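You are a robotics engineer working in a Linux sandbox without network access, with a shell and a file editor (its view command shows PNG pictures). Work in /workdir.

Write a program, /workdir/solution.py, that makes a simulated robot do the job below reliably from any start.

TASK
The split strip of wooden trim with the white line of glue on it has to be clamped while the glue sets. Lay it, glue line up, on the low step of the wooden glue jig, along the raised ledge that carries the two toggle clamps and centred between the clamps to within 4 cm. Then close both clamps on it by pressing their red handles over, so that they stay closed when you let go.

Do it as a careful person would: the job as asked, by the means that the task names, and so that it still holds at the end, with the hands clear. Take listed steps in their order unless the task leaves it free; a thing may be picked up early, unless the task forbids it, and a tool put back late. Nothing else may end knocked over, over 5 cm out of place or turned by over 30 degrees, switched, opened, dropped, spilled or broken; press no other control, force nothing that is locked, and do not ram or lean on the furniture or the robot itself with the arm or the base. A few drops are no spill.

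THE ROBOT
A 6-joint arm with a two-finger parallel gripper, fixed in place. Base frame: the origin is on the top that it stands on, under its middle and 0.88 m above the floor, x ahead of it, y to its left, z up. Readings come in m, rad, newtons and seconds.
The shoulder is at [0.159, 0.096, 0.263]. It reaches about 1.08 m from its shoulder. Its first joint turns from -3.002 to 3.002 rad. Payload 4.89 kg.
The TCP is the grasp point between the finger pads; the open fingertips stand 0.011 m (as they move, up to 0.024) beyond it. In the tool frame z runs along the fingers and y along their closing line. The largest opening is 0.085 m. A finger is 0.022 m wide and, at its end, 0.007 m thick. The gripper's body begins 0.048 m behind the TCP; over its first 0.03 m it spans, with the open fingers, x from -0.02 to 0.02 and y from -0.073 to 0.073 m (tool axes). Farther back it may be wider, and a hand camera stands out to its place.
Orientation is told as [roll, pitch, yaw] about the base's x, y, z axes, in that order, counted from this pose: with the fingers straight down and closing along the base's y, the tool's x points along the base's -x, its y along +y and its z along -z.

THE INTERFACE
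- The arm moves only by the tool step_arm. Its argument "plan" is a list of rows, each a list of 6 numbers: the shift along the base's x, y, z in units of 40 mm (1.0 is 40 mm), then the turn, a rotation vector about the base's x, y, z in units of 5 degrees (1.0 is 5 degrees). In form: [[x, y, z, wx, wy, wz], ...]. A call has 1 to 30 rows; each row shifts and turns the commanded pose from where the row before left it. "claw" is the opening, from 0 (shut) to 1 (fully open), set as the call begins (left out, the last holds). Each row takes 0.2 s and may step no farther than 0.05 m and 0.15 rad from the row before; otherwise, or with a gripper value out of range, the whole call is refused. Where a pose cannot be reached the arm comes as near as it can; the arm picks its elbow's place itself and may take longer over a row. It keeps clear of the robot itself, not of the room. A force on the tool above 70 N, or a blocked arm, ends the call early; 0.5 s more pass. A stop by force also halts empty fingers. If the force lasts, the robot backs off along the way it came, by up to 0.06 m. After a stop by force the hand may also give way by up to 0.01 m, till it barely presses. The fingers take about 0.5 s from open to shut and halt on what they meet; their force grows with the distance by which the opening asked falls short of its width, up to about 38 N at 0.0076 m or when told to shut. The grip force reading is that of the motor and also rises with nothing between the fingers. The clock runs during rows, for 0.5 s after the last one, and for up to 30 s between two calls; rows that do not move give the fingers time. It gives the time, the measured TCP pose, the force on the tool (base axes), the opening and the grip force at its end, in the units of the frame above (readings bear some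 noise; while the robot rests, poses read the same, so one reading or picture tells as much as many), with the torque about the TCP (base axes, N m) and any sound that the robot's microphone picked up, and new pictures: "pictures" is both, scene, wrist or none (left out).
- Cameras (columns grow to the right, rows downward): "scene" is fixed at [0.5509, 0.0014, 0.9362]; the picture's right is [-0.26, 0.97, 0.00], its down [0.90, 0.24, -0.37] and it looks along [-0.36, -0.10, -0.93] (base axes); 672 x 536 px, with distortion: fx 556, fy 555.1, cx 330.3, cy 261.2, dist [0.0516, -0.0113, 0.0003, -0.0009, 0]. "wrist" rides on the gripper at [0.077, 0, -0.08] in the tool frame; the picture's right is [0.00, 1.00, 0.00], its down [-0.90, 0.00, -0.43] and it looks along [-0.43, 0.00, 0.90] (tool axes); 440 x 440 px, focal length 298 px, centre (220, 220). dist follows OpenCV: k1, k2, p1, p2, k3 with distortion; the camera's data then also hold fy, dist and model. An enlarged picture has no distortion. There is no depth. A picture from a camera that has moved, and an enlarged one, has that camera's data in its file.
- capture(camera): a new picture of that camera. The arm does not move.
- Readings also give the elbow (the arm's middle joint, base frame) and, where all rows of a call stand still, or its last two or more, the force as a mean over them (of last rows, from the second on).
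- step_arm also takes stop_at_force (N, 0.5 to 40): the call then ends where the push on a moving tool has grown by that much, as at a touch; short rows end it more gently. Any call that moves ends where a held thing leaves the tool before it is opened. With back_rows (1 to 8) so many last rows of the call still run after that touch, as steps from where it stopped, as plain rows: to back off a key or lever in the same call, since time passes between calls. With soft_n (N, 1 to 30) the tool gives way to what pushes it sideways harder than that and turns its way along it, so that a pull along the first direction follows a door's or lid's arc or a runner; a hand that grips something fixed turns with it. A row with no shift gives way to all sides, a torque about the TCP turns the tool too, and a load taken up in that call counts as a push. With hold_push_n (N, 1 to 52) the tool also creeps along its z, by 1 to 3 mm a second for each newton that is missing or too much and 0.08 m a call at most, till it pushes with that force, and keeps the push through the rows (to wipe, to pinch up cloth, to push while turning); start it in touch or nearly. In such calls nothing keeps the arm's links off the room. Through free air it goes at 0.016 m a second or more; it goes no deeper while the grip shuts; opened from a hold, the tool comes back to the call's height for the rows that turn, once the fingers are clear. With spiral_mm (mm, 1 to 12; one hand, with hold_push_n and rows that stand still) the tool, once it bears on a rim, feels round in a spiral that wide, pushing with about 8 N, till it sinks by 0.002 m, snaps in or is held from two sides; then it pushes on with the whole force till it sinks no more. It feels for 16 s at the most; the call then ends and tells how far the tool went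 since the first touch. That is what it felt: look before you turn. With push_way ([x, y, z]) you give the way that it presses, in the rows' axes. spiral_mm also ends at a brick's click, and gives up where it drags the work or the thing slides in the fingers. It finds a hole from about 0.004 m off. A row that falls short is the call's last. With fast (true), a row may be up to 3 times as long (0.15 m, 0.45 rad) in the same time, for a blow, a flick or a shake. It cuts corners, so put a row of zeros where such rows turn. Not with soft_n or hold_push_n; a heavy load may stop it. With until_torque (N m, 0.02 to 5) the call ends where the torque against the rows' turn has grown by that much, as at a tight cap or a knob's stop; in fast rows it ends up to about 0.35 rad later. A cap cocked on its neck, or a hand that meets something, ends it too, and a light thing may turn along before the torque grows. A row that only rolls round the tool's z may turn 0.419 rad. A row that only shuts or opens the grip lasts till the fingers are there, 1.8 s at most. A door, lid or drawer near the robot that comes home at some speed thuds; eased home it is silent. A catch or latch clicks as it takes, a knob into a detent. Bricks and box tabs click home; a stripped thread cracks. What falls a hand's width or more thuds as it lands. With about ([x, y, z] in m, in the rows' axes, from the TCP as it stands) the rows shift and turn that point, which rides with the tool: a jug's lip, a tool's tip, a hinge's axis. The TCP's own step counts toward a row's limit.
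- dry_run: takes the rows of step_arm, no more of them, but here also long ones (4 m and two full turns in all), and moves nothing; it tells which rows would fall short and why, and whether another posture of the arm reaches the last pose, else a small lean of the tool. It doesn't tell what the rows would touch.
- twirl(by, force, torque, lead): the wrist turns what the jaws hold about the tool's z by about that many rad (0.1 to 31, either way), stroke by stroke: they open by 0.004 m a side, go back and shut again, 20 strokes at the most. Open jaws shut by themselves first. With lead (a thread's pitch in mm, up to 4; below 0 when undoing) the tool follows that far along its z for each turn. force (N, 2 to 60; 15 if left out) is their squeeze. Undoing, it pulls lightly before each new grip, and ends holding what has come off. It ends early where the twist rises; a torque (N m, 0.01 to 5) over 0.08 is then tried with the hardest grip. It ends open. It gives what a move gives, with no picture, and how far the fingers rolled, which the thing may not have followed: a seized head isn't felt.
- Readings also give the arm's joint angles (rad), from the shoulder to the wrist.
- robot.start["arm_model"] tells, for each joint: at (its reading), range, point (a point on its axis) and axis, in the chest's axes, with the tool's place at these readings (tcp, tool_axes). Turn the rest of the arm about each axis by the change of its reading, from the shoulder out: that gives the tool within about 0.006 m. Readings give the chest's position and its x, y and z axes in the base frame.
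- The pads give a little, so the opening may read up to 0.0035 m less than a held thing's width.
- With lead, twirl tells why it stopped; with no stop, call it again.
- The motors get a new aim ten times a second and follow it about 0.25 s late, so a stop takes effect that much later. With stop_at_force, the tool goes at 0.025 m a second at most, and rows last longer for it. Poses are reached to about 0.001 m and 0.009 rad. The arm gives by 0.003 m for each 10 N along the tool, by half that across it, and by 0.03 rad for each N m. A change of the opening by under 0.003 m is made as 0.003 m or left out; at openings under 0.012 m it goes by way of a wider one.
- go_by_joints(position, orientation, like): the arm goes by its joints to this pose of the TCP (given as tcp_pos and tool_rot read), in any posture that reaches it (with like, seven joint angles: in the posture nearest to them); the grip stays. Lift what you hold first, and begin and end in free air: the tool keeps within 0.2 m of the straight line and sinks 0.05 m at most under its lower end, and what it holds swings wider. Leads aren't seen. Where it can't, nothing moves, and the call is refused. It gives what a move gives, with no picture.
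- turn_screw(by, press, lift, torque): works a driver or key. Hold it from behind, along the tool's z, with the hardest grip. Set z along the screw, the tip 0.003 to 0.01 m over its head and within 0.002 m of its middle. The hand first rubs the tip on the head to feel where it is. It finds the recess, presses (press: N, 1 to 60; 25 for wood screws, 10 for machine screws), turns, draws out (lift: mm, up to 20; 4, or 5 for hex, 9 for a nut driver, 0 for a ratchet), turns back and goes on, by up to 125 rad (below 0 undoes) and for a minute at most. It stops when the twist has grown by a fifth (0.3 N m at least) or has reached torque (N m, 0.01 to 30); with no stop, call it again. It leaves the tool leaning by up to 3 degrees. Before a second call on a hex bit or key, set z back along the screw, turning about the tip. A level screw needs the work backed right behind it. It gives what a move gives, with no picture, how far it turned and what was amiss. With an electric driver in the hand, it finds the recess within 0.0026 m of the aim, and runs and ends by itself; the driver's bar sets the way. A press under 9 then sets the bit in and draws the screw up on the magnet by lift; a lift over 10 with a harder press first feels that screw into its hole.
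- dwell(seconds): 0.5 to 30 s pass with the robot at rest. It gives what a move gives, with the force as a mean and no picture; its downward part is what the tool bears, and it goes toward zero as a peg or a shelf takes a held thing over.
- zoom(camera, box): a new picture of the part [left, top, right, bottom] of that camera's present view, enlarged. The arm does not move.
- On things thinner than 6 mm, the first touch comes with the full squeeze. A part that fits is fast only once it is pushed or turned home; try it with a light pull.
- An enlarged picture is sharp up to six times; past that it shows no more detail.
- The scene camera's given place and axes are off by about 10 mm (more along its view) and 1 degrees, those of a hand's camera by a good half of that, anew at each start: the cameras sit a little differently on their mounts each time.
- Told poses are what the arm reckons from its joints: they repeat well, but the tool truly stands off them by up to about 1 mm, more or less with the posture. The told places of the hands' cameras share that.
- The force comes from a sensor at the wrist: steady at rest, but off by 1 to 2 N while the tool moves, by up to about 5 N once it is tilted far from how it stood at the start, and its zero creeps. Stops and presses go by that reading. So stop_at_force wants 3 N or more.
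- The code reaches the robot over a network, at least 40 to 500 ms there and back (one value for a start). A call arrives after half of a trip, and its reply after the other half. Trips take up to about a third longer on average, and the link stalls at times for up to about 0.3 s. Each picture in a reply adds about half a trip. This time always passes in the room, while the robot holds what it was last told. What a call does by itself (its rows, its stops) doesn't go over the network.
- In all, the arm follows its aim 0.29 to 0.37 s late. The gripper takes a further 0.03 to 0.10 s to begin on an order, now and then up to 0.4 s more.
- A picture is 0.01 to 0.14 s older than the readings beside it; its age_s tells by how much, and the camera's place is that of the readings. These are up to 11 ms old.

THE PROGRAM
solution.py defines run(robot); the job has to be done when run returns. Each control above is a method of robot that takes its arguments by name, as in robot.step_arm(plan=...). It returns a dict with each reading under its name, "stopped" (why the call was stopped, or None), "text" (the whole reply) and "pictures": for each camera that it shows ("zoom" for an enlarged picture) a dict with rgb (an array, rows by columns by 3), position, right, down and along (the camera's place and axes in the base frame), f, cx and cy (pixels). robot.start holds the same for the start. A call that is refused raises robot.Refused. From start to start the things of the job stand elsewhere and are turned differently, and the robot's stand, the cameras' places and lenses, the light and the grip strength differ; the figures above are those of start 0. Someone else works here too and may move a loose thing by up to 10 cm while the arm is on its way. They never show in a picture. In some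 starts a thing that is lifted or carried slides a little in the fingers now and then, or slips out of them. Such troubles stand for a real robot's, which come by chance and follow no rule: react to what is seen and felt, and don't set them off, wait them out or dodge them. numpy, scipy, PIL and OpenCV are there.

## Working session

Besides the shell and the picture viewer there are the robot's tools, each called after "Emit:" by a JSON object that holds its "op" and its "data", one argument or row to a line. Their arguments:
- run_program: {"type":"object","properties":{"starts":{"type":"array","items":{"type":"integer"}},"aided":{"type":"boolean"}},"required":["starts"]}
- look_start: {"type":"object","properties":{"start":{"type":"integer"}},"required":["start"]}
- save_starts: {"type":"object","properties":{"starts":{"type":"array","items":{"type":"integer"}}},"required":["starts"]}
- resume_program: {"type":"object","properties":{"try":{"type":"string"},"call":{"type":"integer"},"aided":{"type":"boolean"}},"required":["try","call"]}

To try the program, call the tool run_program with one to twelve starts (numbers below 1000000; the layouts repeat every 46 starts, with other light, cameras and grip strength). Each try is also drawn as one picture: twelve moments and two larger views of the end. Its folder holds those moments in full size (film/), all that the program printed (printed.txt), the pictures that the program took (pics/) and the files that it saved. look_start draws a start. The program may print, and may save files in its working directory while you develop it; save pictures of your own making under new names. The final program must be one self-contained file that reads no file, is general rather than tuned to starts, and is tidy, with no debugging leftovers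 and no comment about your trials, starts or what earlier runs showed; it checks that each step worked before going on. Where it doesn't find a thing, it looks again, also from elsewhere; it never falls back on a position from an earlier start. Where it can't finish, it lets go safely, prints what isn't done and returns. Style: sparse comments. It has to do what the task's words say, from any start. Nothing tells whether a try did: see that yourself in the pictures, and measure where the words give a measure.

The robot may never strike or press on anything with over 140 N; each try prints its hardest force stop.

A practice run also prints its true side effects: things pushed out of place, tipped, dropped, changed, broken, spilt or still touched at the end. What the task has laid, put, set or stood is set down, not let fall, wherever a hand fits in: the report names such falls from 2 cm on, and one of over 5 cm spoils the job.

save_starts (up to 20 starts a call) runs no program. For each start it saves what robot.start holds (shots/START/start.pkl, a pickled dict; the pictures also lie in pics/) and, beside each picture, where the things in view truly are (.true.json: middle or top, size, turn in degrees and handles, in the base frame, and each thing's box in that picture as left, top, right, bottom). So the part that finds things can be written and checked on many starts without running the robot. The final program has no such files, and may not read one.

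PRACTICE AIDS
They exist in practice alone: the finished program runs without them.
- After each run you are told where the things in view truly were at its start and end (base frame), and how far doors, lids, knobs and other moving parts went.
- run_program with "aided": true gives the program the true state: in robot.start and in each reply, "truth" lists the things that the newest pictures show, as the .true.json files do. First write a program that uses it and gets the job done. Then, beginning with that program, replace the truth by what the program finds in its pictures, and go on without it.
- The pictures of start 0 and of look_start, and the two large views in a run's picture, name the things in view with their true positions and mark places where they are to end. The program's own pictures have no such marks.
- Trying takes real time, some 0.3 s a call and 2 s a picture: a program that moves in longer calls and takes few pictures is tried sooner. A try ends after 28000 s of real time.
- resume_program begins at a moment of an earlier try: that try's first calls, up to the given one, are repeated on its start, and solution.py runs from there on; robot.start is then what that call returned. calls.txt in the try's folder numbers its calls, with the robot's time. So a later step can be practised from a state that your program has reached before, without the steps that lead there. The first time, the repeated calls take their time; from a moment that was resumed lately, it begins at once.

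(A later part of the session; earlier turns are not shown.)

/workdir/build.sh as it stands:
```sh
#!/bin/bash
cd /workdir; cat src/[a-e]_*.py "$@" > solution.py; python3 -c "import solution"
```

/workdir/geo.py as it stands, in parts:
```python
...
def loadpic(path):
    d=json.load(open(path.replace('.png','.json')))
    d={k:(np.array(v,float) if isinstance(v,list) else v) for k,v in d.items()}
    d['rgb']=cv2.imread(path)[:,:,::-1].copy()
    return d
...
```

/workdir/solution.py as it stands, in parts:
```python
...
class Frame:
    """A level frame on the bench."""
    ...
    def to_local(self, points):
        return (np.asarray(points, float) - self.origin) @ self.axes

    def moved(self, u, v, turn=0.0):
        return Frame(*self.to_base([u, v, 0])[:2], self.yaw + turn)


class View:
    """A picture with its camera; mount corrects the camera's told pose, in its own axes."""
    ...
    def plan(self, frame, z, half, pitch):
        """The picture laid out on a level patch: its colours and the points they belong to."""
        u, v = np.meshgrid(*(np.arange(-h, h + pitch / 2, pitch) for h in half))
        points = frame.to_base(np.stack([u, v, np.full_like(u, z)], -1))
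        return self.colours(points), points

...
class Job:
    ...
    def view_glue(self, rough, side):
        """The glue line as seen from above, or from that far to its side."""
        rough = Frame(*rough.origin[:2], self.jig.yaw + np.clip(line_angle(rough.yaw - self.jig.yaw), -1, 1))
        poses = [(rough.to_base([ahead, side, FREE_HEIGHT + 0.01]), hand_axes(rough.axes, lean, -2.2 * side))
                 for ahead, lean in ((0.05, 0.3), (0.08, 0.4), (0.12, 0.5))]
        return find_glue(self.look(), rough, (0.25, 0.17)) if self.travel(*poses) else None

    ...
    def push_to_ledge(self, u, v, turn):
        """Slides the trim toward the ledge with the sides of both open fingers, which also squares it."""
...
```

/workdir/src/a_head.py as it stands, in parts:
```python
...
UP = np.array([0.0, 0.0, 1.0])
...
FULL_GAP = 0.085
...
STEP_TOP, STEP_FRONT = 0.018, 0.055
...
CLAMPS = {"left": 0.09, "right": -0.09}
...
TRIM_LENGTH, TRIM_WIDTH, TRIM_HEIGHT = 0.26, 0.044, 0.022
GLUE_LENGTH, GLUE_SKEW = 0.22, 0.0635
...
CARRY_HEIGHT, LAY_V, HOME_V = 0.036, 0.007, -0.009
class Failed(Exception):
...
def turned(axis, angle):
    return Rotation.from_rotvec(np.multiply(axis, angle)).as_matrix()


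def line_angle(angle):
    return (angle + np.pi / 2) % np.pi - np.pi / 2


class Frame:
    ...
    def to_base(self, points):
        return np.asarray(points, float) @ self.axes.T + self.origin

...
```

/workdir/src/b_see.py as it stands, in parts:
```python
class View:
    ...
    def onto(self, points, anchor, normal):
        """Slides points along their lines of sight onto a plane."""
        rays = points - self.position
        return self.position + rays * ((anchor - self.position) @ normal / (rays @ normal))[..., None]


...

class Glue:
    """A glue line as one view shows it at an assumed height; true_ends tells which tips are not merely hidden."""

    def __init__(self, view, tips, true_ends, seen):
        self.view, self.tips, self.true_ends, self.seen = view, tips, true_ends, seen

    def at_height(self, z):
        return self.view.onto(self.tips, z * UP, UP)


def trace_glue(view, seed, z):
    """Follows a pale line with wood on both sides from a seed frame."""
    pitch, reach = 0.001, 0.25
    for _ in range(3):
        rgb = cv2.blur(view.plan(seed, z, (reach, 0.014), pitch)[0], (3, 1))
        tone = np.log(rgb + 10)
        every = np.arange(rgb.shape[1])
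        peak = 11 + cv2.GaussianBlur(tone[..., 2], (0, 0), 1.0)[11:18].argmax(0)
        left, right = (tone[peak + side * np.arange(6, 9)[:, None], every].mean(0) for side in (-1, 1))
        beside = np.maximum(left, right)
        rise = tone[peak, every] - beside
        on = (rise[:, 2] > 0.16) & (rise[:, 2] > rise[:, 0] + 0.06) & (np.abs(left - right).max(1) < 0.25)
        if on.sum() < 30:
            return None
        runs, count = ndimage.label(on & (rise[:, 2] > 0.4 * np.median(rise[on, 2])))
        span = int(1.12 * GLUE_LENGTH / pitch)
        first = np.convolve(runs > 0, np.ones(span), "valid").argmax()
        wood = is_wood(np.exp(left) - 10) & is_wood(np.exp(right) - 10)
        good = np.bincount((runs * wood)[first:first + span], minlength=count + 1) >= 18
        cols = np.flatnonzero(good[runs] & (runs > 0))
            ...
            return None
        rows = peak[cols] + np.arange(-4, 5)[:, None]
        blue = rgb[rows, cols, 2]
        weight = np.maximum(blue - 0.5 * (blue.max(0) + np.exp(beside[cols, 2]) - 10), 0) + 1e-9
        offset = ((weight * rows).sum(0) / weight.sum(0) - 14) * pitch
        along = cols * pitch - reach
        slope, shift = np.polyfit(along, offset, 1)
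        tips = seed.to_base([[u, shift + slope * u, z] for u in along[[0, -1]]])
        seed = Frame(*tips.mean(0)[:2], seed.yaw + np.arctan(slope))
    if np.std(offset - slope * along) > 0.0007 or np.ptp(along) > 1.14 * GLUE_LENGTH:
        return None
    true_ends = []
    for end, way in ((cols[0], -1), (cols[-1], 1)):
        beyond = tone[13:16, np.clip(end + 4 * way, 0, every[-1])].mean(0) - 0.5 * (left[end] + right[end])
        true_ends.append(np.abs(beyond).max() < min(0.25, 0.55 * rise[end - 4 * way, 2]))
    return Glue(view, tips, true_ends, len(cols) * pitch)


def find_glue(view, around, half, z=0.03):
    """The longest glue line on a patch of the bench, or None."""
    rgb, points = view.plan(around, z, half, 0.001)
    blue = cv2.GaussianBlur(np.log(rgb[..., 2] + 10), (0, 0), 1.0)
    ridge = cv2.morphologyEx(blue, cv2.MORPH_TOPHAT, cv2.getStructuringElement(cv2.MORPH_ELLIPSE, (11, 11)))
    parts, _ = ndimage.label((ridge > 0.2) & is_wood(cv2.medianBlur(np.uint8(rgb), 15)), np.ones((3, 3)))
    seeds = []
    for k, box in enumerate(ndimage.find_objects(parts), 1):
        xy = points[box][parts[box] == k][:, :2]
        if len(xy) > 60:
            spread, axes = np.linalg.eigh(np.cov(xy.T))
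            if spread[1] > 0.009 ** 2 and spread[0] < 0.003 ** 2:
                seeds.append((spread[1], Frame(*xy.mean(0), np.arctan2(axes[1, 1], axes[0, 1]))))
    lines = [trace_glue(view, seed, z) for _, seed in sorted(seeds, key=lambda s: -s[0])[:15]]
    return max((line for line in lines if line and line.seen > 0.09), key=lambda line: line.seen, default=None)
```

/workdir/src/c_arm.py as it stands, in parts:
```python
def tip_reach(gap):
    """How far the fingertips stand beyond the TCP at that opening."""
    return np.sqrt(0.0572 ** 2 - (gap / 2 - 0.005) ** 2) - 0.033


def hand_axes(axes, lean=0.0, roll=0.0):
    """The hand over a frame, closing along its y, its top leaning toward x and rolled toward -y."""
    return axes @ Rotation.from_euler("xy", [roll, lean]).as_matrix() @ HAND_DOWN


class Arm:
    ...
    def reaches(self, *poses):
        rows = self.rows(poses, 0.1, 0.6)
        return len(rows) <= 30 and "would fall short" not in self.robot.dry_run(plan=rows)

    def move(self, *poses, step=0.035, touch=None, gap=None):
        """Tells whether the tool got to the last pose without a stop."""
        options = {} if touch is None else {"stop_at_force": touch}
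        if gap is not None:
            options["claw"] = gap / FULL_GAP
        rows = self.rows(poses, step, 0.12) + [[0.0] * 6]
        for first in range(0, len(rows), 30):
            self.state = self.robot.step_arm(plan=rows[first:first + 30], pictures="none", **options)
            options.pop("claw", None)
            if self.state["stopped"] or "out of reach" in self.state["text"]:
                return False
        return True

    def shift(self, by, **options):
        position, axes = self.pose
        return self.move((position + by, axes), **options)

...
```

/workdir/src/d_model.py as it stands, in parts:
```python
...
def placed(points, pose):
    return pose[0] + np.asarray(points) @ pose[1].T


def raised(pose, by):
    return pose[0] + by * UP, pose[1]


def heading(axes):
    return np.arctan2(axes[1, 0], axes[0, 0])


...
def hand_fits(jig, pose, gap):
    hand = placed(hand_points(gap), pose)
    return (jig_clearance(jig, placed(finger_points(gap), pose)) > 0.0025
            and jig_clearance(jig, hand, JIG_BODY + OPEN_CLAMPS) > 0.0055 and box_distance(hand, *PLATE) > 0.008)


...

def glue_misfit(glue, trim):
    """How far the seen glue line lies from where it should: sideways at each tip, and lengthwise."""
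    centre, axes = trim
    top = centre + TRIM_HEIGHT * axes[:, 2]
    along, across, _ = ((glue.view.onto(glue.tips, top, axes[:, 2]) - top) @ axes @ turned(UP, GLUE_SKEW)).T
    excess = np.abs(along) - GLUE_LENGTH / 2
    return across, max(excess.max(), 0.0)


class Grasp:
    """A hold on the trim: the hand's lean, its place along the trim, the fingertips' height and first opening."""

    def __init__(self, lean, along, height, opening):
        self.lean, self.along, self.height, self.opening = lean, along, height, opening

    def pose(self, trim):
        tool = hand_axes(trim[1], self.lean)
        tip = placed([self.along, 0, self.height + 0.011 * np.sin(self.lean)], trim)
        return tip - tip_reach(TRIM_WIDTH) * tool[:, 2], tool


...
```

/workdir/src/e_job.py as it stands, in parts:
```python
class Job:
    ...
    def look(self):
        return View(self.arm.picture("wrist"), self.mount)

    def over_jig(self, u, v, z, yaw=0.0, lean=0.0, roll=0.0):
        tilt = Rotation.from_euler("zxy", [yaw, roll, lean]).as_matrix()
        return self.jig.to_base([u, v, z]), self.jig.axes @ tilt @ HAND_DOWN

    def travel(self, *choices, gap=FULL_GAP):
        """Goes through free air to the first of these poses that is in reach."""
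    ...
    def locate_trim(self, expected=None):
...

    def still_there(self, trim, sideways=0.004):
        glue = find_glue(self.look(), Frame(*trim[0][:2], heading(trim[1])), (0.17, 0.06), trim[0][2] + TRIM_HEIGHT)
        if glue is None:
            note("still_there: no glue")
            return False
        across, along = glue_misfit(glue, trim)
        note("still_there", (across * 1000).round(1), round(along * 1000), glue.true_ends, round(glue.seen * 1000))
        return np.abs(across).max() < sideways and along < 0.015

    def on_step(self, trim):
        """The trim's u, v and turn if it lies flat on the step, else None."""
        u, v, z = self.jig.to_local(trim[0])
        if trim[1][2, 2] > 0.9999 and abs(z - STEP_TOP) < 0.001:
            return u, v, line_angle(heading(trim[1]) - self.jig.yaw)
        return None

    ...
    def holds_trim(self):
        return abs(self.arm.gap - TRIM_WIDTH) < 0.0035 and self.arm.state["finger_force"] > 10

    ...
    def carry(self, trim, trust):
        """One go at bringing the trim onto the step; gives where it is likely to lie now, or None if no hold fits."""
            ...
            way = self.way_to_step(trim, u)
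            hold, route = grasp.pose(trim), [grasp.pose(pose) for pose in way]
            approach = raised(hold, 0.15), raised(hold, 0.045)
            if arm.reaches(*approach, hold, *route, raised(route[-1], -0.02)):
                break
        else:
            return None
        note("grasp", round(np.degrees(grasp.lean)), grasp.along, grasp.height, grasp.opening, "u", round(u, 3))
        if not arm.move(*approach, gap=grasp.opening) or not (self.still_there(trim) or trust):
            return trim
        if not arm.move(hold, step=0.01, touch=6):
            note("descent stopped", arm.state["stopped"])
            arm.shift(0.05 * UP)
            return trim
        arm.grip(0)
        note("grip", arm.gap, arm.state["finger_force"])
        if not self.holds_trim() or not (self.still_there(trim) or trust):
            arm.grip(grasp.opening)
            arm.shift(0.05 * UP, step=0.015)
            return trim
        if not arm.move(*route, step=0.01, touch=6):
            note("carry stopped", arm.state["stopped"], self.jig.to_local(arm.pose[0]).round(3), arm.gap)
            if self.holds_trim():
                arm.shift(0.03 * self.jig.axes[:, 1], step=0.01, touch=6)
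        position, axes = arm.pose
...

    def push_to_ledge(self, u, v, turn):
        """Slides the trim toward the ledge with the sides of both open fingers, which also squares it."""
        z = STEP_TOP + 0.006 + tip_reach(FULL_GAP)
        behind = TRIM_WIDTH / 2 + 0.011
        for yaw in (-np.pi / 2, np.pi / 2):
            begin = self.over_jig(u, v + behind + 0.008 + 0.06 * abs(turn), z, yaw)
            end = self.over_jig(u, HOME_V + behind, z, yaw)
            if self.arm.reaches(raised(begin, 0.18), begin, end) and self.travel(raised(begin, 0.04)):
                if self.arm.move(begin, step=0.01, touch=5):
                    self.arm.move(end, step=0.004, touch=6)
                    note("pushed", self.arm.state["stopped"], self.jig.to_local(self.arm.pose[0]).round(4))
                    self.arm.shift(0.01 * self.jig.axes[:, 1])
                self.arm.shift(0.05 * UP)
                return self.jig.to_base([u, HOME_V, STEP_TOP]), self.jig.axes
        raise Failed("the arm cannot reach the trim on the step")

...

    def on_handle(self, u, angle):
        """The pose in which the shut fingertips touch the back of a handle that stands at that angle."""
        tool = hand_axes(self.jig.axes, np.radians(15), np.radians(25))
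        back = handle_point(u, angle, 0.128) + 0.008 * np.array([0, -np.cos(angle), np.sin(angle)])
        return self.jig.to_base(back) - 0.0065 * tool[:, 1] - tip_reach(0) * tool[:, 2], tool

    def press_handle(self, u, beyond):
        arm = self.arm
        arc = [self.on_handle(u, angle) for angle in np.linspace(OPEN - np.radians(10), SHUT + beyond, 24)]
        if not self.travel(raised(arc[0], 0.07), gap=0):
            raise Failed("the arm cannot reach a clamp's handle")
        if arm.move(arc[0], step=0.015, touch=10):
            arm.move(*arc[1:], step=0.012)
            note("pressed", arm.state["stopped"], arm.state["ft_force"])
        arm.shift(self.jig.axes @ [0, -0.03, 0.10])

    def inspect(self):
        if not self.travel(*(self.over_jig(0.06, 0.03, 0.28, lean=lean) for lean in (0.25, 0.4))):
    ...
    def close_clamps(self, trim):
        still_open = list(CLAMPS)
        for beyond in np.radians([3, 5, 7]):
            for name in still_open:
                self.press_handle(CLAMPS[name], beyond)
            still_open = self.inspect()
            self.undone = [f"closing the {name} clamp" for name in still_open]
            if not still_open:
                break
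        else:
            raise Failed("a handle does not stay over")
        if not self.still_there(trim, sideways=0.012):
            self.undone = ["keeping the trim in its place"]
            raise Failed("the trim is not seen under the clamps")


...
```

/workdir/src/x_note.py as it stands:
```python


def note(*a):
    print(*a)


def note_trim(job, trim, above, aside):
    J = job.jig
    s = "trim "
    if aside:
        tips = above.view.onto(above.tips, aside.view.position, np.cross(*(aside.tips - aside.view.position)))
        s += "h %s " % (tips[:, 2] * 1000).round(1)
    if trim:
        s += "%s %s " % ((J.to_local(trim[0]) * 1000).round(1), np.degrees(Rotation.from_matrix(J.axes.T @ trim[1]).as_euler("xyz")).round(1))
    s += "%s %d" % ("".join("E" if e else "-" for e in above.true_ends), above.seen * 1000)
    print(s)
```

View /workdir/pics/m.png

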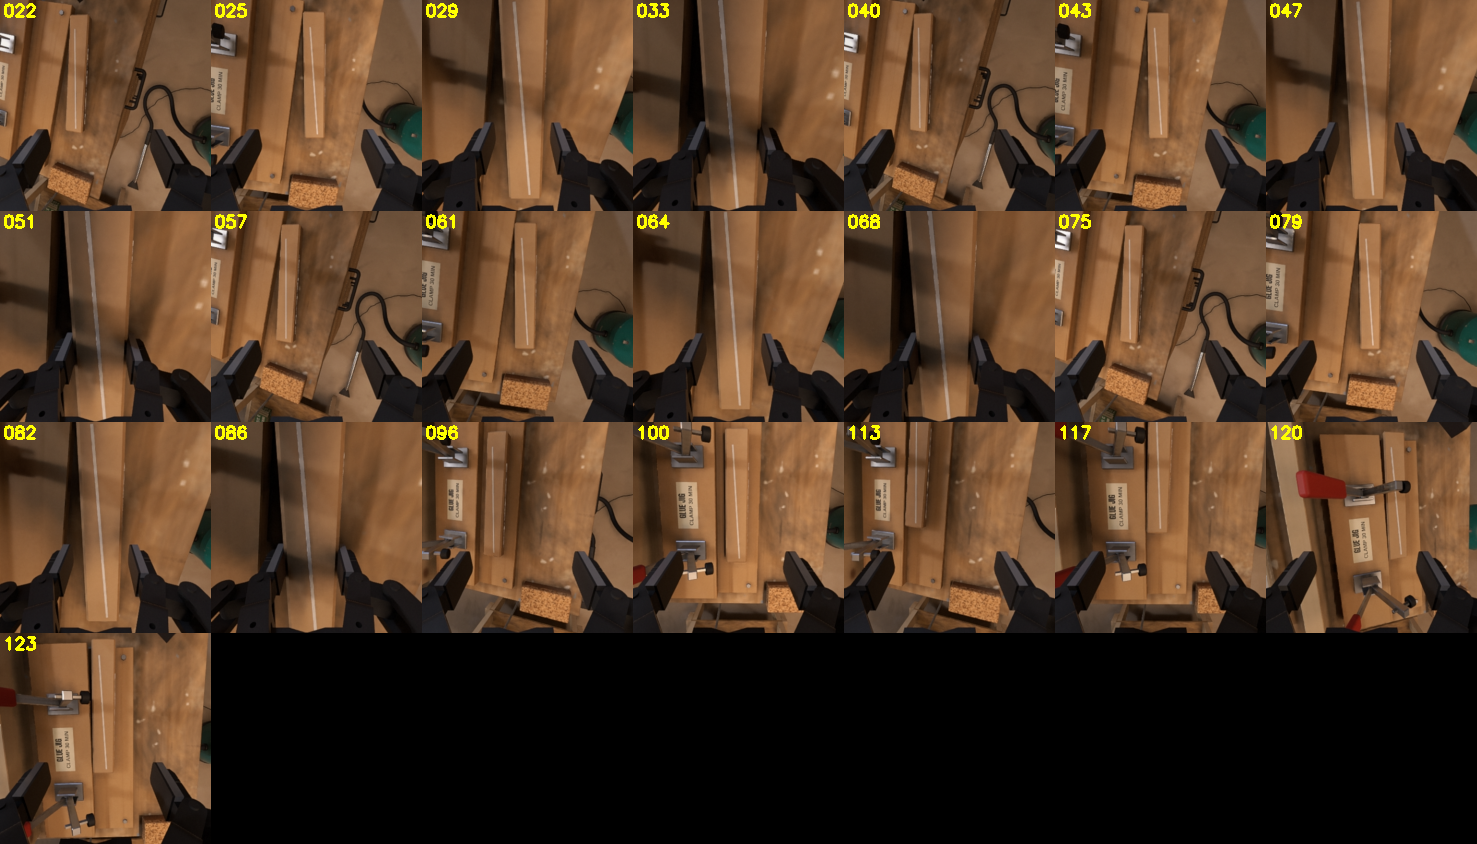

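```bash
cd /workdir && cat > src/x_t.py <<'EOF'
def run(robot):
    job=Job(robot);job.jig=Frame(0.3502,0.1875,np.radians(44.98))
    orig=robot.step_arm
    class R:
        start=robot.start
        def __getattr__(s,k): return getattr(robot,k)
        def step_arm(s,**k):
            r=orig(**k);c=robot.capture(camera='wrist')
            t=[t for t in c['truth'] if 'trim' in t['name']]
            print(round(r['time_s'],1),job.jig.to_local(r['tcp_pos']).round(3),r['ft_force'],[(job.jig.to_local(x['centre']).round(3),x['yaw']) for x in t])
            return r
    job.arm.robot=R()
    job.push_to_ledge(-0.0029,0.0062,0.0)
    job.view_glue(job.jig,0.12)
EOF
./build.sh src/x_note.py src/x_t.py
cat > t4.py <<'EOF'
from solution import *;import json,sys
from geo import loadpic
p=loadpic('runs/011_start8/pics/033_wrist.png') if True else None
print(type(p), p.keys() if isinstance(p,dict) else None)
EOF
python3 t4.py; head -20 geo.py
```

```text
<class 'dict'> dict_keys(['position', 'right', 'down', 'along', 'f', 'cx', 'cy', 'age_s', 'rgb'])
import numpy as np, cv2, json, pickle
def loadpic(path):
    d=json.load(open(path.replace('.png','.json')))
    d={k:(np.array(v,float) if isinstance(v,list) else v) for k,v in d.items()}
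    d['rgb']=cv2.imread(path)[:,:,::-1].copy()
    return d
def project(c,P):
    P=np.asarray(P,float)-c['position']
    z=P@c['along'];x=P@c['right']/z;y=P@c['down']/z
    if 'dist' in c:
        k1,k2,p1,p2,k3=c['dist'];r2=x*x+y*y;g=1+k1*r2+k2*r2*r2+k3*r2**3
        x,y=x*g+2*p1*x*y+p2*(r2+2*x*x),y*g+p1*(r2+2*y*y)+2*p2*x*y
    return np.stack([c['cx']+c['f']*x,c['cy']+c.get('fy',c['f'])*y],-1)
def ortho(c,z,x0,x1,y0,y1,res):
    X,Y=np.meshgrid(np.arange(x0,x1,res),np.arange(y1,y0,-res))
    uv=project(c,np.stack([X,Y,np.full_like(X,z)],-1)).astype(np.float32)
    return cv2.remap(c['rgb'],uv[...,0],uv[...,1],cv2.INTER_CUBIC)
def grid(im,x0,x1,y0,y1,res,step=0.02):
    im=im[:,:,::-1].copy()
    for x in np.arange(np.ceil(x0/step)*step,x1,step):
```

Emit:
{"op": "resume_program", "data": {
  "try": "011_start8",
  "call": 82,
  "aided": true
}}

```text
start 8: the program ran to its end; ended at 137 s after 18 calls; force stops 0; side effects: none; picture: runs/012_start8/film.png
truly, at the start (base frame, m): split pine trim middle [0.243, 0.218, 0.011], turned -126.0 degrees; glue jig bed top [0.35, 0.187, 0.018], turned -135.0 degrees; left toggle clamp middle [0.5, 0.165, 0.143], turned to -80.0 degrees (shut -80.0, open 0.0); right toggle clamp middle [0.373, 0.037, 0.143], turned to -80.0 degrees (shut -80.0, open 0.0); left toggle clamp arm middle [0.459, 0.206, 0.107], turned to -69.4 degrees (shut -75.0, open 4.0); right toggle clamp arm middle [0.332, 0.078, 0.107], turned to -69.4 degrees (shut -75.0, open 4.0); left toggle clamp rubber pad middle [0.436, 0.229, 0.128], slid to -0.0 (shut 0.0, open 0.007); right toggle clamp rubber pad middle [0.309, 0.101, 0.128], slid to -0.0 (shut 0.0, open 0.007)
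truly, at the end (base frame, m): split pine trim middle [0.301, 0.127, 0.029], turned -137.0 degrees; glue jig bed top [0.35, 0.187, 0.018], turned -135.0 degrees; left toggle clamp middle [0.5, 0.165, 0.143], turned to -80.0 degrees (shut -80.0, open 0.0); right toggle clamp middle [0.373, 0.037, 0.143], turned to -80.0 degrees (shut -80.0, open 0.0); left toggle clamp rubber pad middle [0.436, 0.229, 0.128], slid to -0.0 (shut 0.0, open 0.007); left toggle clamp arm middle [0.459, 0.206, 0.107], turned to -69.4 degrees (shut -75.0, open 4.0); right toggle clamp rubber pad middle [0.309, 0.101, 0.128], slid to -0.0 (shut 0.0, open 0.007); right toggle clamp arm middle [0.332, 0.078, 0.107], turned to -69.4 degrees (shut -75.0, open 4.0); sanding block middle [0.404, 0.432, 0.015], turned 135.0 degrees; brass hinges drawer middle [0.282, 0.181, -0.133], slid to 0.0 (shut 0.0, open 0.38)
truly, parts that move: left toggle clamp turns from -80 (shut) to 0 (open) degrees: -80 at the start, -80 to -80 on the way, -80 at the end; right toggle clamp turns from -80 (shut) to 0 (open) degrees: -80 at the start, -80 to -80 on the way, -80 at the end; left toggle clamp arm turns from -75 (shut) to 4 (open) degrees: -69.4 at the start, -69.4 to -69.4 on the way, -69.4 at the end; right toggle clamp arm turns from -75 (shut) to 4 (open) degrees: -69.4 at the start, -69.4 to -69.4 on the way, -69.4 at the end; left toggle clamp rubber pad slides from 0 (shut) to 7 (open) mm: -0 at the start, -0 to -0 on the way, -0 at the end; right toggle clamp rubber pad slides from 0 (shut) to 7 (open) mm: -0 at the start, -0 to -0 on the way, -0 at the end; brass hinges drawer slides from 0 (shut) to 380 (open) mm: 0 at the start, 0 to 0 on the way, 0 at the end
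120.0 [-0.003  0.047  0.073] [-0.5, -0.2, 0.5] [(array([-0.078,  0.003,  0.029]), -135.0)]
122.9 [-0.003  0.048  0.034] [0.0, -0.9, 0.6] [(array([-0.078,  0.003,  0.029]), -135.0)]
125.6 [-0.003  0.024  0.034] [-0.1, 0.2, 0.1] [(array([-0.078, -0.008,  0.029]), -137.0)]
pushed None [-0.0028  0.0239  0.0345]
127.3 [-0.003  0.034  0.034] [-0.6, -0.6, -0.2] [(array([-0.078, -0.008,  0.029]), -137.0)]
129.1 [-0.003  0.034  0.084] [-0.3, -0.5, 0.2] [(array([-0.078, -0.008,  0.029]), -137.0)]
131.2 [-0.003  0.034  0.134] [0.0, -0.7, -0.2] [(array([-0.078, -0.008,  0.029]), -137.0)]
136.1 [0.05 0.12 0.22] [-0.6, -1.2, 0.5] [(array([-0.078, -0.008,  0.029]), -137.0)]
```

```bash
cd /workdir && python3 - <<'EOF'
s=open('src/d_model.py').read()
s+='''def fingertip_on(trim, along, across, lean):
    """The pose in which the shut fingers' lowest corner rests on the trim's top, that far beside the glue line."""
    tool = hand_axes(trim[1], np.radians(lean), np.radians(-8))
    spot = placed([along, across + along * GLUE_SKEW, TRIM_HEIGHT], trim)
    return spot - tool @ [-0.011, 0.007, tip_reach(0)], tool


'''
open('src/d_model.py','w').write(s)
EOF
cat > src/x_t.py <<'EOF'
def run(robot):
    job=Job(robot);J=job.jig=Frame(0.3502,0.1875,np.radians(44.98));arm=job.arm
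    def tr():
        c=robot.capture(camera='wrist');t=[t for t in c['truth'] if 'trim' in t['name']][0]
        print('  true',J.to_local(t['centre']).round(3),t['yaw'],t['tilt'],'tcp',J.to_local(c['tcp_pos']).round(4),c['ft_force'])
        return np.array(t['centre'])-0.011*UP,turned(UP,J.yaw+line_angle(np.radians(t['yaw'])-J.yaw))
    for along,across,N,by in [(0.035,0.018,6,[0.065,0.002,0]),(0.02,0.018,10,[-0.05,0,0]),(0.04,-0.007,6,[0,0.025,0])]:
        trim=tr()
        p=fingertip_on(trim,along,across,8)
        print(hand_fits(J,p,0),hand_fits(J,(p[0]+J.axes@by,p[1]),0))
        job.travel(raised(p,0.02),gap=0)
        print(arm.move(raised(p,-0.008),step=0.002,touch=N));tr()
        pos,ax=arm.pose
        rows=arm.rows([(pos+J.axes@by,ax)],0.004,1)
        arm.state=robot.step_arm(plan=rows,pictures='none');print(arm.state['stopped']);tr()
        arm.shift(0.04*UP);tr()
EOF
./build.sh src/x_note.py src/x_t.py
```

```text
(no output)
```

Emit:
{"op": "resume_program", "data": {
  "try": "011_start8",
  "call": 102,
  "aided": true
}}

```text
start 8: the program crashed; ended at 142 s after 1 calls; force stops 0; side effects: none; picture: runs/013_start8/film.png
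truly, at the start (base frame, m): split pine trim middle [0.243, 0.218, 0.011], turned -126.0 degrees; glue jig bed top [0.35, 0.187, 0.018], turned -135.0 degrees; left toggle clamp middle [0.5, 0.165, 0.143], turned to -80.0 degrees (shut -80.0, open 0.0); right toggle clamp middle [0.373, 0.037, 0.143], turned to -80.0 degrees (shut -80.0, open 0.0); left toggle clamp arm middle [0.459, 0.206, 0.107], turned to -69.4 degrees (shut -75.0, open 4.0); right toggle clamp arm middle [0.332, 0.078, 0.107], turned to -69.4 degrees (shut -75.0, open 4.0); left toggle clamp rubber pad middle [0.436, 0.229, 0.128], slid to -0.0 (shut 0.0, open 0.007); right toggle clamp rubber pad middle [0.309, 0.101, 0.128], slid to -0.0 (shut 0.0, open 0.007)
truly, at the end (base frame, m): split pine trim middle [0.301, 0.127, 0.029], turned -137.0 degrees; glue jig bed top [0.35, 0.187, 0.018], turned -135.0 degrees; left toggle clamp middle [0.5, 0.165, 0.143], turned to -80.0 degrees (shut -80.0, open 0.0); right toggle clamp middle [0.373, 0.037, 0.143], turned to -80.0 degrees (shut -80.0, open 0.0); right toggle clamp rubber pad middle [0.309, 0.101, 0.128], slid to -0.0 (shut 0.0, open 0.007); left toggle clamp rubber pad middle [0.436, 0.229, 0.128], slid to -0.0 (shut 0.0, open 0.007); right toggle clamp arm middle [0.332, 0.078, 0.107], turned to -69.4 degrees (shut -75.0, open 4.0); left toggle clamp arm middle [0.459, 0.206, 0.107], turned to -69.4 degrees (shut -75.0, open 4.0); sanding block middle [0.404, 0.432, 0.015], turned 135.0 degrees
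truly, parts that move: left toggle clamp turns from -80 (shut) to 0 (open) degrees: -80 at the start, -80 to -80 on the way, -80 at the end; right toggle clamp turns from -80 (shut) to 0 (open) degrees: -80 at the start, -80 to -80 on the way, -80 at the end; left toggle clamp arm turns from -75 (shut) to 4 (open) degrees: -69.4 at the start, -69.4 to -69.4 on the way, -69.4 at the end; right toggle clamp arm turns from -75 (shut) to 4 (open) degrees: -69.4 at the start, -69.4 to -69.4 on the way, -69.4 at the end; left toggle clamp rubber pad slides from 0 (shut) to 7 (open) mm: -0 at the start, -0 to -0 on the way, -0 at the end; right toggle clamp rubber pad slides from 0 (shut) to 7 (open) mm: -0 at the start, -0 to -0 on the way, -0 at the end
Traceback (most recent call last):
  File "solution.py", line 771, in run
    trim=tr()
  File "solution.py", line 768, in tr
    print('  true',J.to_local(t['centre']).round(3),t['yaw'],t['tilt'],'tcp',J.to_local(c['tcp_pos']).round(4),c['ft_force'])
                                                                                        ~^^^^^^^^^^^
KeyError: 'tcp_pos'
```

```bash
cd /workdir && sed -i "s/J.to_local(c\['tcp_pos'\]).round(4),c\['ft_force'\]/J.to_local(arm.pose[0]).round(4),arm.state['ft_force']/; s/0.035,0.018/0.035,0.013/; s/0.02,0.018/0.02,0.013/; s/0.04,-0.007/0.04,-0.013/" src/x_t.py && sed -i 's/np.radians(-8))/np.radians(-15))/' src/d_model.py && ./build.sh src/x_note.py src/x_t.py
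```

```text
(no output)
```

Emit:
{"op": "resume_program", "data": {
  "try": "011_start8",
  "call": 102,
  "aided": true
}}

```text
start 8: the program ran to its end; ended at 181 s after 28 calls; force stops 1, the hardest at 97 N; side effects: none; picture: runs/014_start8/film.png
truly, at the start (base frame, m): split pine trim middle [0.243, 0.218, 0.011], turned -126.0 degrees; glue jig bed top [0.35, 0.187, 0.018], turned -135.0 degrees; left toggle clamp middle [0.5, 0.165, 0.143], turned to -80.0 degrees (shut -80.0, open 0.0); right toggle clamp middle [0.373, 0.037, 0.143], turned to -80.0 degrees (shut -80.0, open 0.0); left toggle clamp arm middle [0.459, 0.206, 0.107], turned to -69.4 degrees (shut -75.0, open 4.0); right toggle clamp arm middle [0.332, 0.078, 0.107], turned to -69.4 degrees (shut -75.0, open 4.0); left toggle clamp rubber pad middle [0.436, 0.229, 0.128], slid to -0.0 (shut 0.0, open 0.007); right toggle clamp rubber pad middle [0.309, 0.101, 0.128], slid to -0.0 (shut 0.0, open 0.007)
truly, at the end (base frame, m): split pine trim middle [0.301, 0.128, 0.029], turned -136.0 degrees; glue jig bed top [0.35, 0.187, 0.018], turned -135.0 degrees; left toggle clamp middle [0.5, 0.165, 0.143], turned to -80.0 degrees (shut -80.0, open 0.0); right toggle clamp middle [0.373, 0.037, 0.143], turned to -80.0 degrees (shut -80.0, open 0.0); right toggle clamp rubber pad middle [0.309, 0.101, 0.128], slid to -0.0 (shut 0.0, open 0.007); right toggle clamp arm middle [0.332, 0.078, 0.107], turned to -69.4 degrees (shut -75.0, open 4.0); left toggle clamp rubber pad middle [0.436, 0.229, 0.128], slid to -0.0 (shut 0.0, open 0.007); left toggle clamp arm middle [0.459, 0.206, 0.107], turned to -69.4 degrees (shut -75.0, open 4.0); sanding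 block middle [0.404, 0.432, 0.015], turned 135.0 degrees
truly, parts that move: left toggle clamp turns from -80 (shut) to 0 (open) degrees: -80 at the start, -80 to -80 on the way, -80 at the end; right toggle clamp turns from -80 (shut) to 0 (open) degrees: -80 at the start, -80 to -80 on the way, -80 at the end; left toggle clamp arm turns from -75 (shut) to 4 (open) degrees: -69.4 at the start, -69.4 to -69.4 on the way, -69.4 at the end; right toggle clamp arm turns from -75 (shut) to 4 (open) degrees: -69.4 at the start, -69.4 to -69.4 on the way, -69.4 at the end; left toggle clamp rubber pad slides from 0 (shut) to 7 (open) mm: -0 at the start, -0 to -0 on the way, -0 at the end; right toggle clamp rubber pad slides from 0 (shut) to 7 (open) mm: -0 at the start, -0 to -0 on the way, -0 at the end
  true [-0.078 -0.008  0.029] -137.0 0 tcp [-0.0157 -0.0105  0.2203] [-0.5, -1.5, 0.0]
True True
False
  true [-0.078 -0.008  0.029] -137.0 0 tcp [-0.0494  0.0068  0.0655] [-0.3, -0.8, 0.3]
None
  true [-0.073 -0.007  0.029] -137.0 0 tcp [0.016  0.0089 0.0659] [-0.2, -1.4, -0.5]
  true [-0.073 -0.007  0.029] -137.0 0 tcp [0.0154 0.0088 0.1053] [0.1, -1.0, 0.3]
  true [-0.073 -0.007  0.029] -137.0 0 tcp [0.0154 0.0088 0.1053] [0.1, -1.0, 0.3]
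False False
False
  true [-0.073 -0.007  0.029] -137.0 0 tcp [-0.0593  0.0069  0.0654] [0.3, -1.8, 0.8]
None
  true [-0.077 -0.007  0.029] -137.0 0 tcp [-0.081   0.0055  0.0656] [33.2, 41.1, -7.7]
  true [-0.077 -0.007  0.029] -136.0 0 tcp [-0.0827  0.0058  0.0681] [-0.1, -0.3, -0.2]
  true [-0.077 -0.007  0.029] -136.0 0 tcp [-0.0827  0.0058  0.0681] [-0.1, -0.3, -0.2]
False True
False
  true [-0.077 -0.007  0.029] -136.0 0 tcp [-0.0441 -0.0192  0.0658] [0.1, -1.1, 0.4]
None
  true [-0.077 -0.007  0.029] -136.0 0 tcp [-0.0448  0.006   0.0665] [0.1, -0.6, 0.1]
  true [-0.077 -0.007  0.029] -136.0 0 tcp [-0.0448  0.0056  0.106 ] [0.0, -0.5, -0.1]
```

```bash
cd /workdir && cat > src/x_t.py <<'EOF'
def run(robot):
    job=Job(robot);J=job.jig=Frame(0.3502,0.1875,np.radians(44.98));arm=job.arm
    def tr():
        c=robot.capture(camera='wrist');t=[t for t in c['truth'] if 'trim' in t['name']][0]
        print('  true',J.to_local(t['centre']).round(3),t['yaw'],t['tilt'],'tcp',J.to_local(arm.pose[0]).round(4),arm.state['ft_force'])
        return np.array(t['centre'])-0.011*UP,turned(UP,J.yaw+line_angle(np.radians(t['yaw'])-J.yaw))
    for along,across,N,by in [(0.035,0.013,6,[0.06,0.002,0]),(0.03,0.013,10,[-0.045,0,0]),(0.07,-0.013,6,[0,0.025,0]),(0.03,-0.013,6,[0,0.02,0])]:
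        trim=tr()
        p=fingertip_on(trim,along,across,8)
        ok=hand_fits(J,p,0),hand_fits(J,(p[0]+J.axes@by,p[1]),0);print(ok)
        if not all(ok): continue
        job.travel(raised(p,0.02),gap=0)
        arm.move(raised(p,-0.008),step=0.002,touch=4)
        pos,ax=arm.pose
        rows=[[0]*6]*3+arm.rows([(pos+J.axes@by,ax)],0.004,1)
        arm.state=robot.step_arm(plan=rows,pictures='none',hold_push_n=N,push_way=[0,0,-1]);print(arm.state['stopped']);tr()
        arm.shift(0.04*UP)
    tr()
EOF
./build.sh src/x_note.py src/x_t.py
```

```text
(no output)
```

Emit:
{"op": "resume_program", "data": {
  "try": "011_start8",
  "call": 102,
  "aided": true
}}

```text
start 8: the program ran to its end; ended at 169 s after 17 calls; force stops 0; side effects: none; picture: runs/015_start8/film.png
truly, at the start (base frame, m): split pine trim middle [0.243, 0.218, 0.011], turned -126.0 degrees; glue jig bed top [0.35, 0.187, 0.018], turned -135.0 degrees; left toggle clamp middle [0.5, 0.165, 0.143], turned to -80.0 degrees (shut -80.0, open 0.0); right toggle clamp middle [0.373, 0.037, 0.143], turned to -80.0 degrees (shut -80.0, open 0.0); left toggle clamp arm middle [0.459, 0.206, 0.107], turned to -69.4 degrees (shut -75.0, open 4.0); right toggle clamp arm middle [0.332, 0.078, 0.107], turned to -69.4 degrees (shut -75.0, open 4.0); left toggle clamp rubber pad middle [0.436, 0.229, 0.128], slid to -0.0 (shut 0.0, open 0.007); right toggle clamp rubber pad middle [0.309, 0.101, 0.128], slid to -0.0 (shut 0.0, open 0.007)
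truly, at the end (base frame, m): split pine trim middle [0.311, 0.138, 0.029], turned -137.0 degrees; glue jig bed top [0.35, 0.187, 0.018], turned -135.0 degrees; left toggle clamp middle [0.5, 0.165, 0.143], turned to -80.0 degrees (shut -80.0, open 0.0); right toggle clamp middle [0.373, 0.037, 0.143], turned to -80.0 degrees (shut -80.0, open 0.0); right toggle clamp rubber pad middle [0.309, 0.101, 0.128], slid to -0.0 (shut 0.0, open 0.007); right toggle clamp arm middle [0.332, 0.078, 0.107], turned to -69.4 degrees (shut -75.0, open 4.0); left toggle clamp rubber pad middle [0.436, 0.229, 0.128], slid to -0.0 (shut 0.0, open 0.007); left toggle clamp arm middle [0.459, 0.206, 0.107], turned to -69.4 degrees (shut -75.0, open 4.0); sanding block middle [0.404, 0.432, 0.015], turned 135.0 degrees
truly, parts that move: left toggle clamp turns from -80 (shut) to 0 (open) degrees: -80 at the start, -80 to -80 on the way, -80 at the end; right toggle clamp turns from -80 (shut) to 0 (open) degrees: -80 at the start, -80 to -80 on the way, -80 at the end; left toggle clamp arm turns from -75 (shut) to 4 (open) degrees: -69.4 at the start, -69.4 to -69.4 on the way, -69.4 at the end; right toggle clamp arm turns from -75 (shut) to 4 (open) degrees: -69.4 at the start, -69.4 to -69.4 on the way, -69.4 at the end; left toggle clamp rubber pad slides from 0 (shut) to 7 (open) mm: -0 at the start, -0 to -0 on the way, -0 at the end; right toggle clamp rubber pad slides from 0 (shut) to 7 (open) mm: -0 at the start, -0 to -0 on the way, -0 at the end
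  true [-0.078 -0.008  0.029] -137.0 0 tcp [-0.0157 -0.0105  0.2203] [-0.5, -1.5, 0.0]
(np.True_, np.True_)
None
  true [-0.019 -0.007  0.029] -137.0 0 tcp [0.0112 0.0058 0.0655] [-3.1, -3.1, 5.6]
  true [-0.019 -0.007  0.029] -137.0 0 tcp [0.0113 0.0059 0.1037] [-0.7, -1.6, 0.0]
(np.True_, np.True_)
None
  true [-0.063 -0.007  0.029] -137.0 0 tcp [-0.0396  0.0059  0.0653] [2.3, 3.7, 10.3]
  true [-0.063 -0.007  0.029] -137.0 0 tcp [-0.0419  0.0063  0.1018] [-0.1, -1.3, -0.4]
(np.False_, np.True_)
  true [-0.063 -0.007  0.029] -137.0 0 tcp [-0.0419  0.0063  0.1018] [-0.1, -1.3, -0.4]
(np.False_, np.True_)
  true [-0.063 -0.007  0.029] -137.0 0 tcp [-0.0419  0.0063  0.1018] [-0.1, -1.3, -0.4]
```

```bash
cd /workdir && cat > t4.py <<'EOF'
from solution import *;from geo import loadpic;from mont import mont
J=Frame(0.3502,0.1875,np.radians(44.98));F=J.moved(-0.0439,0.0983,np.radians(8.9))
v=View(loadpic('runs/011_start8/pics/033_wrist.png'))
rgb=cv2.blur(v.plan(F.moved(0,0,GLUE_SKEW),0.022,(0.14,0.014),0.001)[0],(3,1))
tone=np.log(rgb+10);every=np.arange(rgb.shape[1])
peak = 11 + cv2.GaussianBlur(tone[..., 2], (0, 0), 1.0)[11:18].argmax(0)
left, right = (tone[peak + side * np.arange(6, 9)[:, None], every].mean(0) for side in (-1, 1))
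rise=tone[peak,every]-np.maximum(left,right)
for c in range(40,260,12): print(c,peak[c],rgb[peak[c],c].round(),(np.exp(left[c])-10).round(),(np.exp(right[c])-10).round(),rise[c].round(2),np.abs(left-right)[c].max().round(2))
EOF
python3 t4.py
```

```text
40 11 [0. 0. 0.] [0. 0. 0.] [0. 0. 0.] [0. 0. 0.] 0.0
52 11 [106.  92.  83.] [82. 60. 44.] [113.  80.  55.] [-0.06  0.12  0.36] 0.29
64 11 [119. 102.  91.] [84. 61. 43.] [121.  85.  59.] [-0.02  0.16  0.38] 0.33
76 11 [123. 103.  90.] [87. 63. 44.] [122.  85.  57.] [0.01 0.17 0.4 ] 0.31
88 11 [116.  96.  82.] [86. 62. 43.] [126.  88.  58.] [-0.08  0.08  0.31] 0.35
100 11 [104.  84.  70.] [67. 48. 33.] [123.  84.  55.] [-0.15 -0.    0.2 ] 0.54
112 11 [88. 73. 64.] [67. 49. 35.] [96. 63. 38.] [-0.08  0.13  0.43] 0.32
124 11 [88. 75. 67.] [75. 56. 41.] [80. 55. 36.] [0.09 0.25 0.41] 0.1
136 11 [77. 65. 58.] [41. 31. 23.] [85. 61. 43.] [-0.09  0.04  0.24] 0.62
148 11 [99. 79. 66.] [61. 43. 30.] [102.  70.  45.] [-0.02  0.11  0.32] 0.46
160 11 [144. 117.  96.] [100.  71.  48.] [138.  95.  60.] [0.04 0.19 0.42] 0.29
172 11 [171. 138. 113.] [135.  96.  64.] [157. 109.  69.] [0.08 0.22 0.44] 0.14
184 11 [181. 147. 119.] [159. 113.  73.] [169. 120.  77.] [0.06 0.19 0.39] 0.06
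196 11 [183. 149. 121.] [163. 115.  73.] [169. 121.  78.] [0.07 0.19 0.39] 0.06
208 11 [35. 28. 26.] [130.  93.  61.] [23. 21. 23.] [-1.15 -0.98 -0.68] 1.44
220 11 [0. 0. 0.] [0. 0. 0.] [0. 0. 0.] [0. 0. 0.] 0.0
232 11 [0. 0. 0.] [0. 0. 0.] [0. 0. 0.] [0. 0. 0.] 0.0
244 11 [0. 0. 0.] [0. 0. 0.] [0. 0. 0.] [0. 0. 0.] 0.0
256 11 [0. 0. 0.] [0. 0. 0.] [0. 0. 0.] [0. 0. 0.] 0.0
```

```bash
cd /workdir && python3 - <<'EOF'
s=open('src/b_see.py').read()
s=s.replace('''def trace_glue(view, seed, z):
    """Follows a pale line with wood on both sides from a seed frame."""''','''def trace_glue(view, seed, z, shade=0.7):
    """Follows a pale line with wood on both sides from a seed frame; shade is how unevenly these may be lit."""''')
s=s.replace("(np.abs(left - right).max(1) < 0.25)","(np.abs(left - right).max(1) < shade)")
s=s.replace('''    lines = [trace_glue(view, seed, z) for _, seed in sorted(seeds, key=lambda s: -s[0])[:15]]
    return max((line for line in lines if line and line.seen > 0.09), key=lambda line: line.seen, default=None)
''','''    lines = [trace_glue(view, seed, z, shade=0.25) for _, seed in sorted(seeds, key=lambda s: -s[0])[:15]]
    best = max((line for line in lines if line and line.seen > 0.07), key=lambda line: line.seen, default=None)
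    return best and (trace_glue(view, best.frame, z) or best)
''')
s=s.replace('''        self.view, self.tips, self.true_ends, self.seen = view, tips, true_ends, seen
''','''        self.view, self.tips, self.true_ends, self.seen = view, tips, true_ends, seen
        self.frame = frame_through(*tips)
''')
s=s.replace("        seed = Frame(*tips.mean(0)[:2], seed.yaw + np.arctan(slope))\n","        seed = frame_through(*tips)\n")
s=s.replace('''class Glue:''','''def frame_through(a, b):
    return Frame(*(a + b)[:2] / 2, np.arctan2(b[1] - a[1], b[0] - a[0]))


class Glue:''')
open('src/b_see.py','w').write(s)

s=open('src/c_arm.py').read()
s=s.replace('''    def move(self, *poses, step=0.035, touch=None, gap=None):
        """Tells whether the tool got to the last pose without a stop."""
        options = {} if touch is None else {"stop_at_force": touch}
''','''    def move(self, *poses, step=0.035, touch=None, gap=None, **options):
        """Tells whether the tool got to the last pose without a stop."""
        if touch is not None:
            options["stop_at_force"] = touch
''')
open('src/c_arm.py','w').write(s)

s=open('src/d_model.py').read()
a=s.index('def glue_misfit');b=s.index('class Grasp')
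s=s[:a]+'''def shows_trim_at(view, trim, sideways):
    """Whether the glue line lies where this pose of the trim puts it; None if no line shows there."""
    top, axes = placed([0, 0, TRIM_HEIGHT], trim), trim[1] @ turned(UP, GLUE_SKEW)
    for dv in np.arange(0, sideways, 0.005)[:, None] * [1, -1]:
        for shift in set(dv):
            glue = trace_glue(view, Frame(*top[:2], heading(axes)).moved(0, shift), top[2])
            if glue and glue.seen > 0.05:
                along, across, _ = ((view.onto(glue.tips, top, axes[:, 2]) - top) @ axes).T
                beyond = along * [-1, 1] - GLUE_LENGTH / 2
                note("  shows", (across * 1000).round(1), (beyond * 1000).round(), np.array(glue.true_ends) * 1)
                return (np.abs(across).max() < sideways and beyond.max() < 0.012
                        and not np.any(glue.true_ends & (beyond < -0.018)))
    note("  shows no glue")
    return None


'''+s[b:]
open('src/d_model.py','w').write(s)

s=open('src/e_job.py').read()
a=s.index('    def still_there');b=s.index('    def on_step')
s=s[:a]+'''    def still_there(self, trim, sideways=0.004):
        return shows_trim_at(self.look(), trim, sideways)

'''+s[b:]
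s=s.replace("if not self.holds_trim() or not (self.still_there(trim) or trust):","if not self.holds_trim() or not (trust or self.still_there(trim) in (True, None)):")
s=s.replace("not (self.still_there(trim) or trust):\n            return trim","not (trust or self.still_there(trim)):\n            return trim")
a=s.index('    def push_to_ledge');b=s.index('    def on_handle')
s=s[:a]+'''    def slide(self, trim, by, across, trust):
        """Drags the trim with a fingertip set beside the glue line; gives where it is likely to lie now, or None."""
        arm = self.arm
        for share, lean in itertools.product((1.0, 0.7, 0.4), (8, 16, 25)):
            shift = share * (self.jig.axes @ by)
            spots = (fingertip_on(trim, along, across, lean) for along in sorted(np.linspace(-0.1, 0.1, 41), key=abs))
            strokes = ((spot, (spot[0] + shift, spot[1])) for spot in spots)
            stroke = next((s for s in strokes if all(hand_fits(self.jig, pose, 0) for pose in s)), None)
            if stroke and arm.reaches(raised(stroke[0], 0.15), *stroke):
                break
        else:
            return None
        note("slide", by, share, lean)
        if not self.travel(raised(stroke[0], 0.035), gap=0) or not (trust or self.still_there(trim)):
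            return trim
        arm.move(raised(stroke[0], 0.006), step=0.01, touch=5)
        touched = not arm.move(raised(stroke[0], -0.008), step=0.002, touch=4)
        if touched and abs(arm.pose[0][2] - stroke[0][0][2]) < 0.005:
            position, axes = arm.pose
            arm.move(*[(position, axes)] * 3, (position + shift, axes), step=0.004, hold_push_n=6, push_way=[0, 0, -1])
            trim = trim[0] + shift, trim[1]
        arm.shift(0.05 * UP)
        return trim

    def push_to_ledge(self, trim, trust):
        """Pushes the trim toward the ledge with the sides of both open fingers, which also squares it."""
        u, v, turn = self.on_step(trim)
        z = STEP_TOP + 0.006 + tip_reach(FULL_GAP)
        behind = TRIM_WIDTH / 2 + 0.011
        for yaw in (-np.pi / 2, np.pi / 2):
            begin = self.over_jig(u, v + behind + 0.008 + 0.06 * abs(turn), z, yaw)
            end = self.over_jig(u, HOME_V + behind, z, yaw)
            if self.arm.reaches(raised(begin, 0.18), begin, end) and self.travel(raised(begin, 0.04)):
                if (trust or self.still_there(trim)) and self.arm.move(begin, step=0.01, touch=5):
                    self.arm.move(end, step=0.004, touch=6)
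                    note("pushed", self.arm.state["stopped"])
                    self.arm.shift(0.01 * self.jig.axes[:, 1])
                    trim = self.jig.to_base([u, HOME_V, STEP_TOP]), self.jig.axes
                self.arm.shift(0.05 * UP)
                return trim
        return None

    def lay_trim(self):
        expected = last = None
        for _ in range(16):
            trim = self.locate_trim(expected)
            trust = last is not None and np.linalg.norm(last[0] - trim[0]) < 0.004
            u, v, turn = self.on_step(trim) or (np.nan,) * 3
            expected, last = None, trim
            if abs(u) < 0.022 and abs(v - HOME_V) < 0.007 and abs(turn) < 0.035:
                return trim
            if abs(u) < 0.022 and abs(turn) < 0.25:
                expected = self.push_to_ledge(trim, trust)
            elif abs(turn) < 0.25:
                expected = self.slide(trim, [-u, 0, 0], 0.013 if v < 0.015 else -0.013, trust)
            expected = expected or self.carry(trim, trust) or self.slide(trim, [0, 0.03, 0], -0.013, trust)
            if expected is None:
                raise Failed("the hand cannot get at the trim")
        raise Failed("the trim would not come to lie along the ledge")

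'''+s[b:]
s=s.replace('''    def press_handle(self, u, beyond):''','''    def press_handle(self, u, beyond, trim):''')
s=s.replace('''        if arm.move(arc[0], step=0.015, touch=10):
            arm.move(*arc[1:], step=0.012)
''','''        if arm.move(arc[0], step=0.015, touch=10):
            self.still_there(trim, 0.008)
            arm.move(*arc[1:13], step=0.012)
            self.still_there(trim, 0.008)
            arm.move(*arc[13:], step=0.012)
''')
s=s.replace("self.press_handle(CLAMPS[name], beyond)","self.press_handle(CLAMPS[name], beyond, trim)")
open('src/e_job.py','w').write(s)
s=open('src/x_note.py').read()
s=s.replace('''def note(*a):
    print(*a)''','''def note(*a):
    if a[0] != "survey" or a[-1] > 0.5:
        print(*[x[:45] if isinstance(x, str) else x for x in a])''')
open('src/x_note.py','w').write(s)
EOF
./build.sh src/x_note.py; python3 t3.py | cut -c1-200 | awk 'NR<=47{printf "%s %s %s %s; ", $1,$(NF-2),$(NF-1),$NF} NR>47{print}'
```

```text
0 sp223 sn224 EE; 1 sp224 sn225 EE; 2 sp220 sn221 EE; 3 sp222 sn223 EE; 4 sp225 sn226 EE; 5 sp220 sn221 EE; 6 sp217 sn218 EE; 7 sp223 sn224 EE; 8 sp219 sn220 EE; 9 sp218 sn219 EE; 10 sp220 sn221 EE; 11 sp190 sn191 EE; 12 sp226 sn227 EE; 13 sp223 sn224 EE; 14 sp221 sn222 EE; 15 sp222 sn223 EE; 16 sp208 sn209 E-; 17 sp220 sn221 EE; 18 sp220 sn221 EE; 19 sp216 sn217 EE; 20 sp218 sn219 EE; 21 sp218 sn219 EE; 22 sp216 sn217 EE; 23 sp218 sn219 EE; 24 sp214 sn215 E-; 25 sp218 sn219 EE; 26 sp216 sn217 EE; 27 sp120 sn121 E-; 28 sp216 sn217 EE; 29 sp222 sn223 EE; 30 sp220 sn221 EE; 31 sp166 sn167 E-; 32 sp220 sn221 EE; 33 sp220 sn221 EE; 34 sp205 sn206 E-; 35 sp222 sn223 EE; 36 sp220 sn221 EE; 37 sp220 sn221 EE; 38 sp220 sn221 EE; 39 sp219 sn220 EE; 40 sp220 sn221 EE; 41 sp222 sn223 EE; 42 sp219 sn220 EE; 43 sp221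 sn222 EE; 44 sp222 sn223 EE; 45 sp221 sn222 EE; awk: cmd. line:1: (FILENAME=- FNR=47) fatal: attempt to access field -1
```

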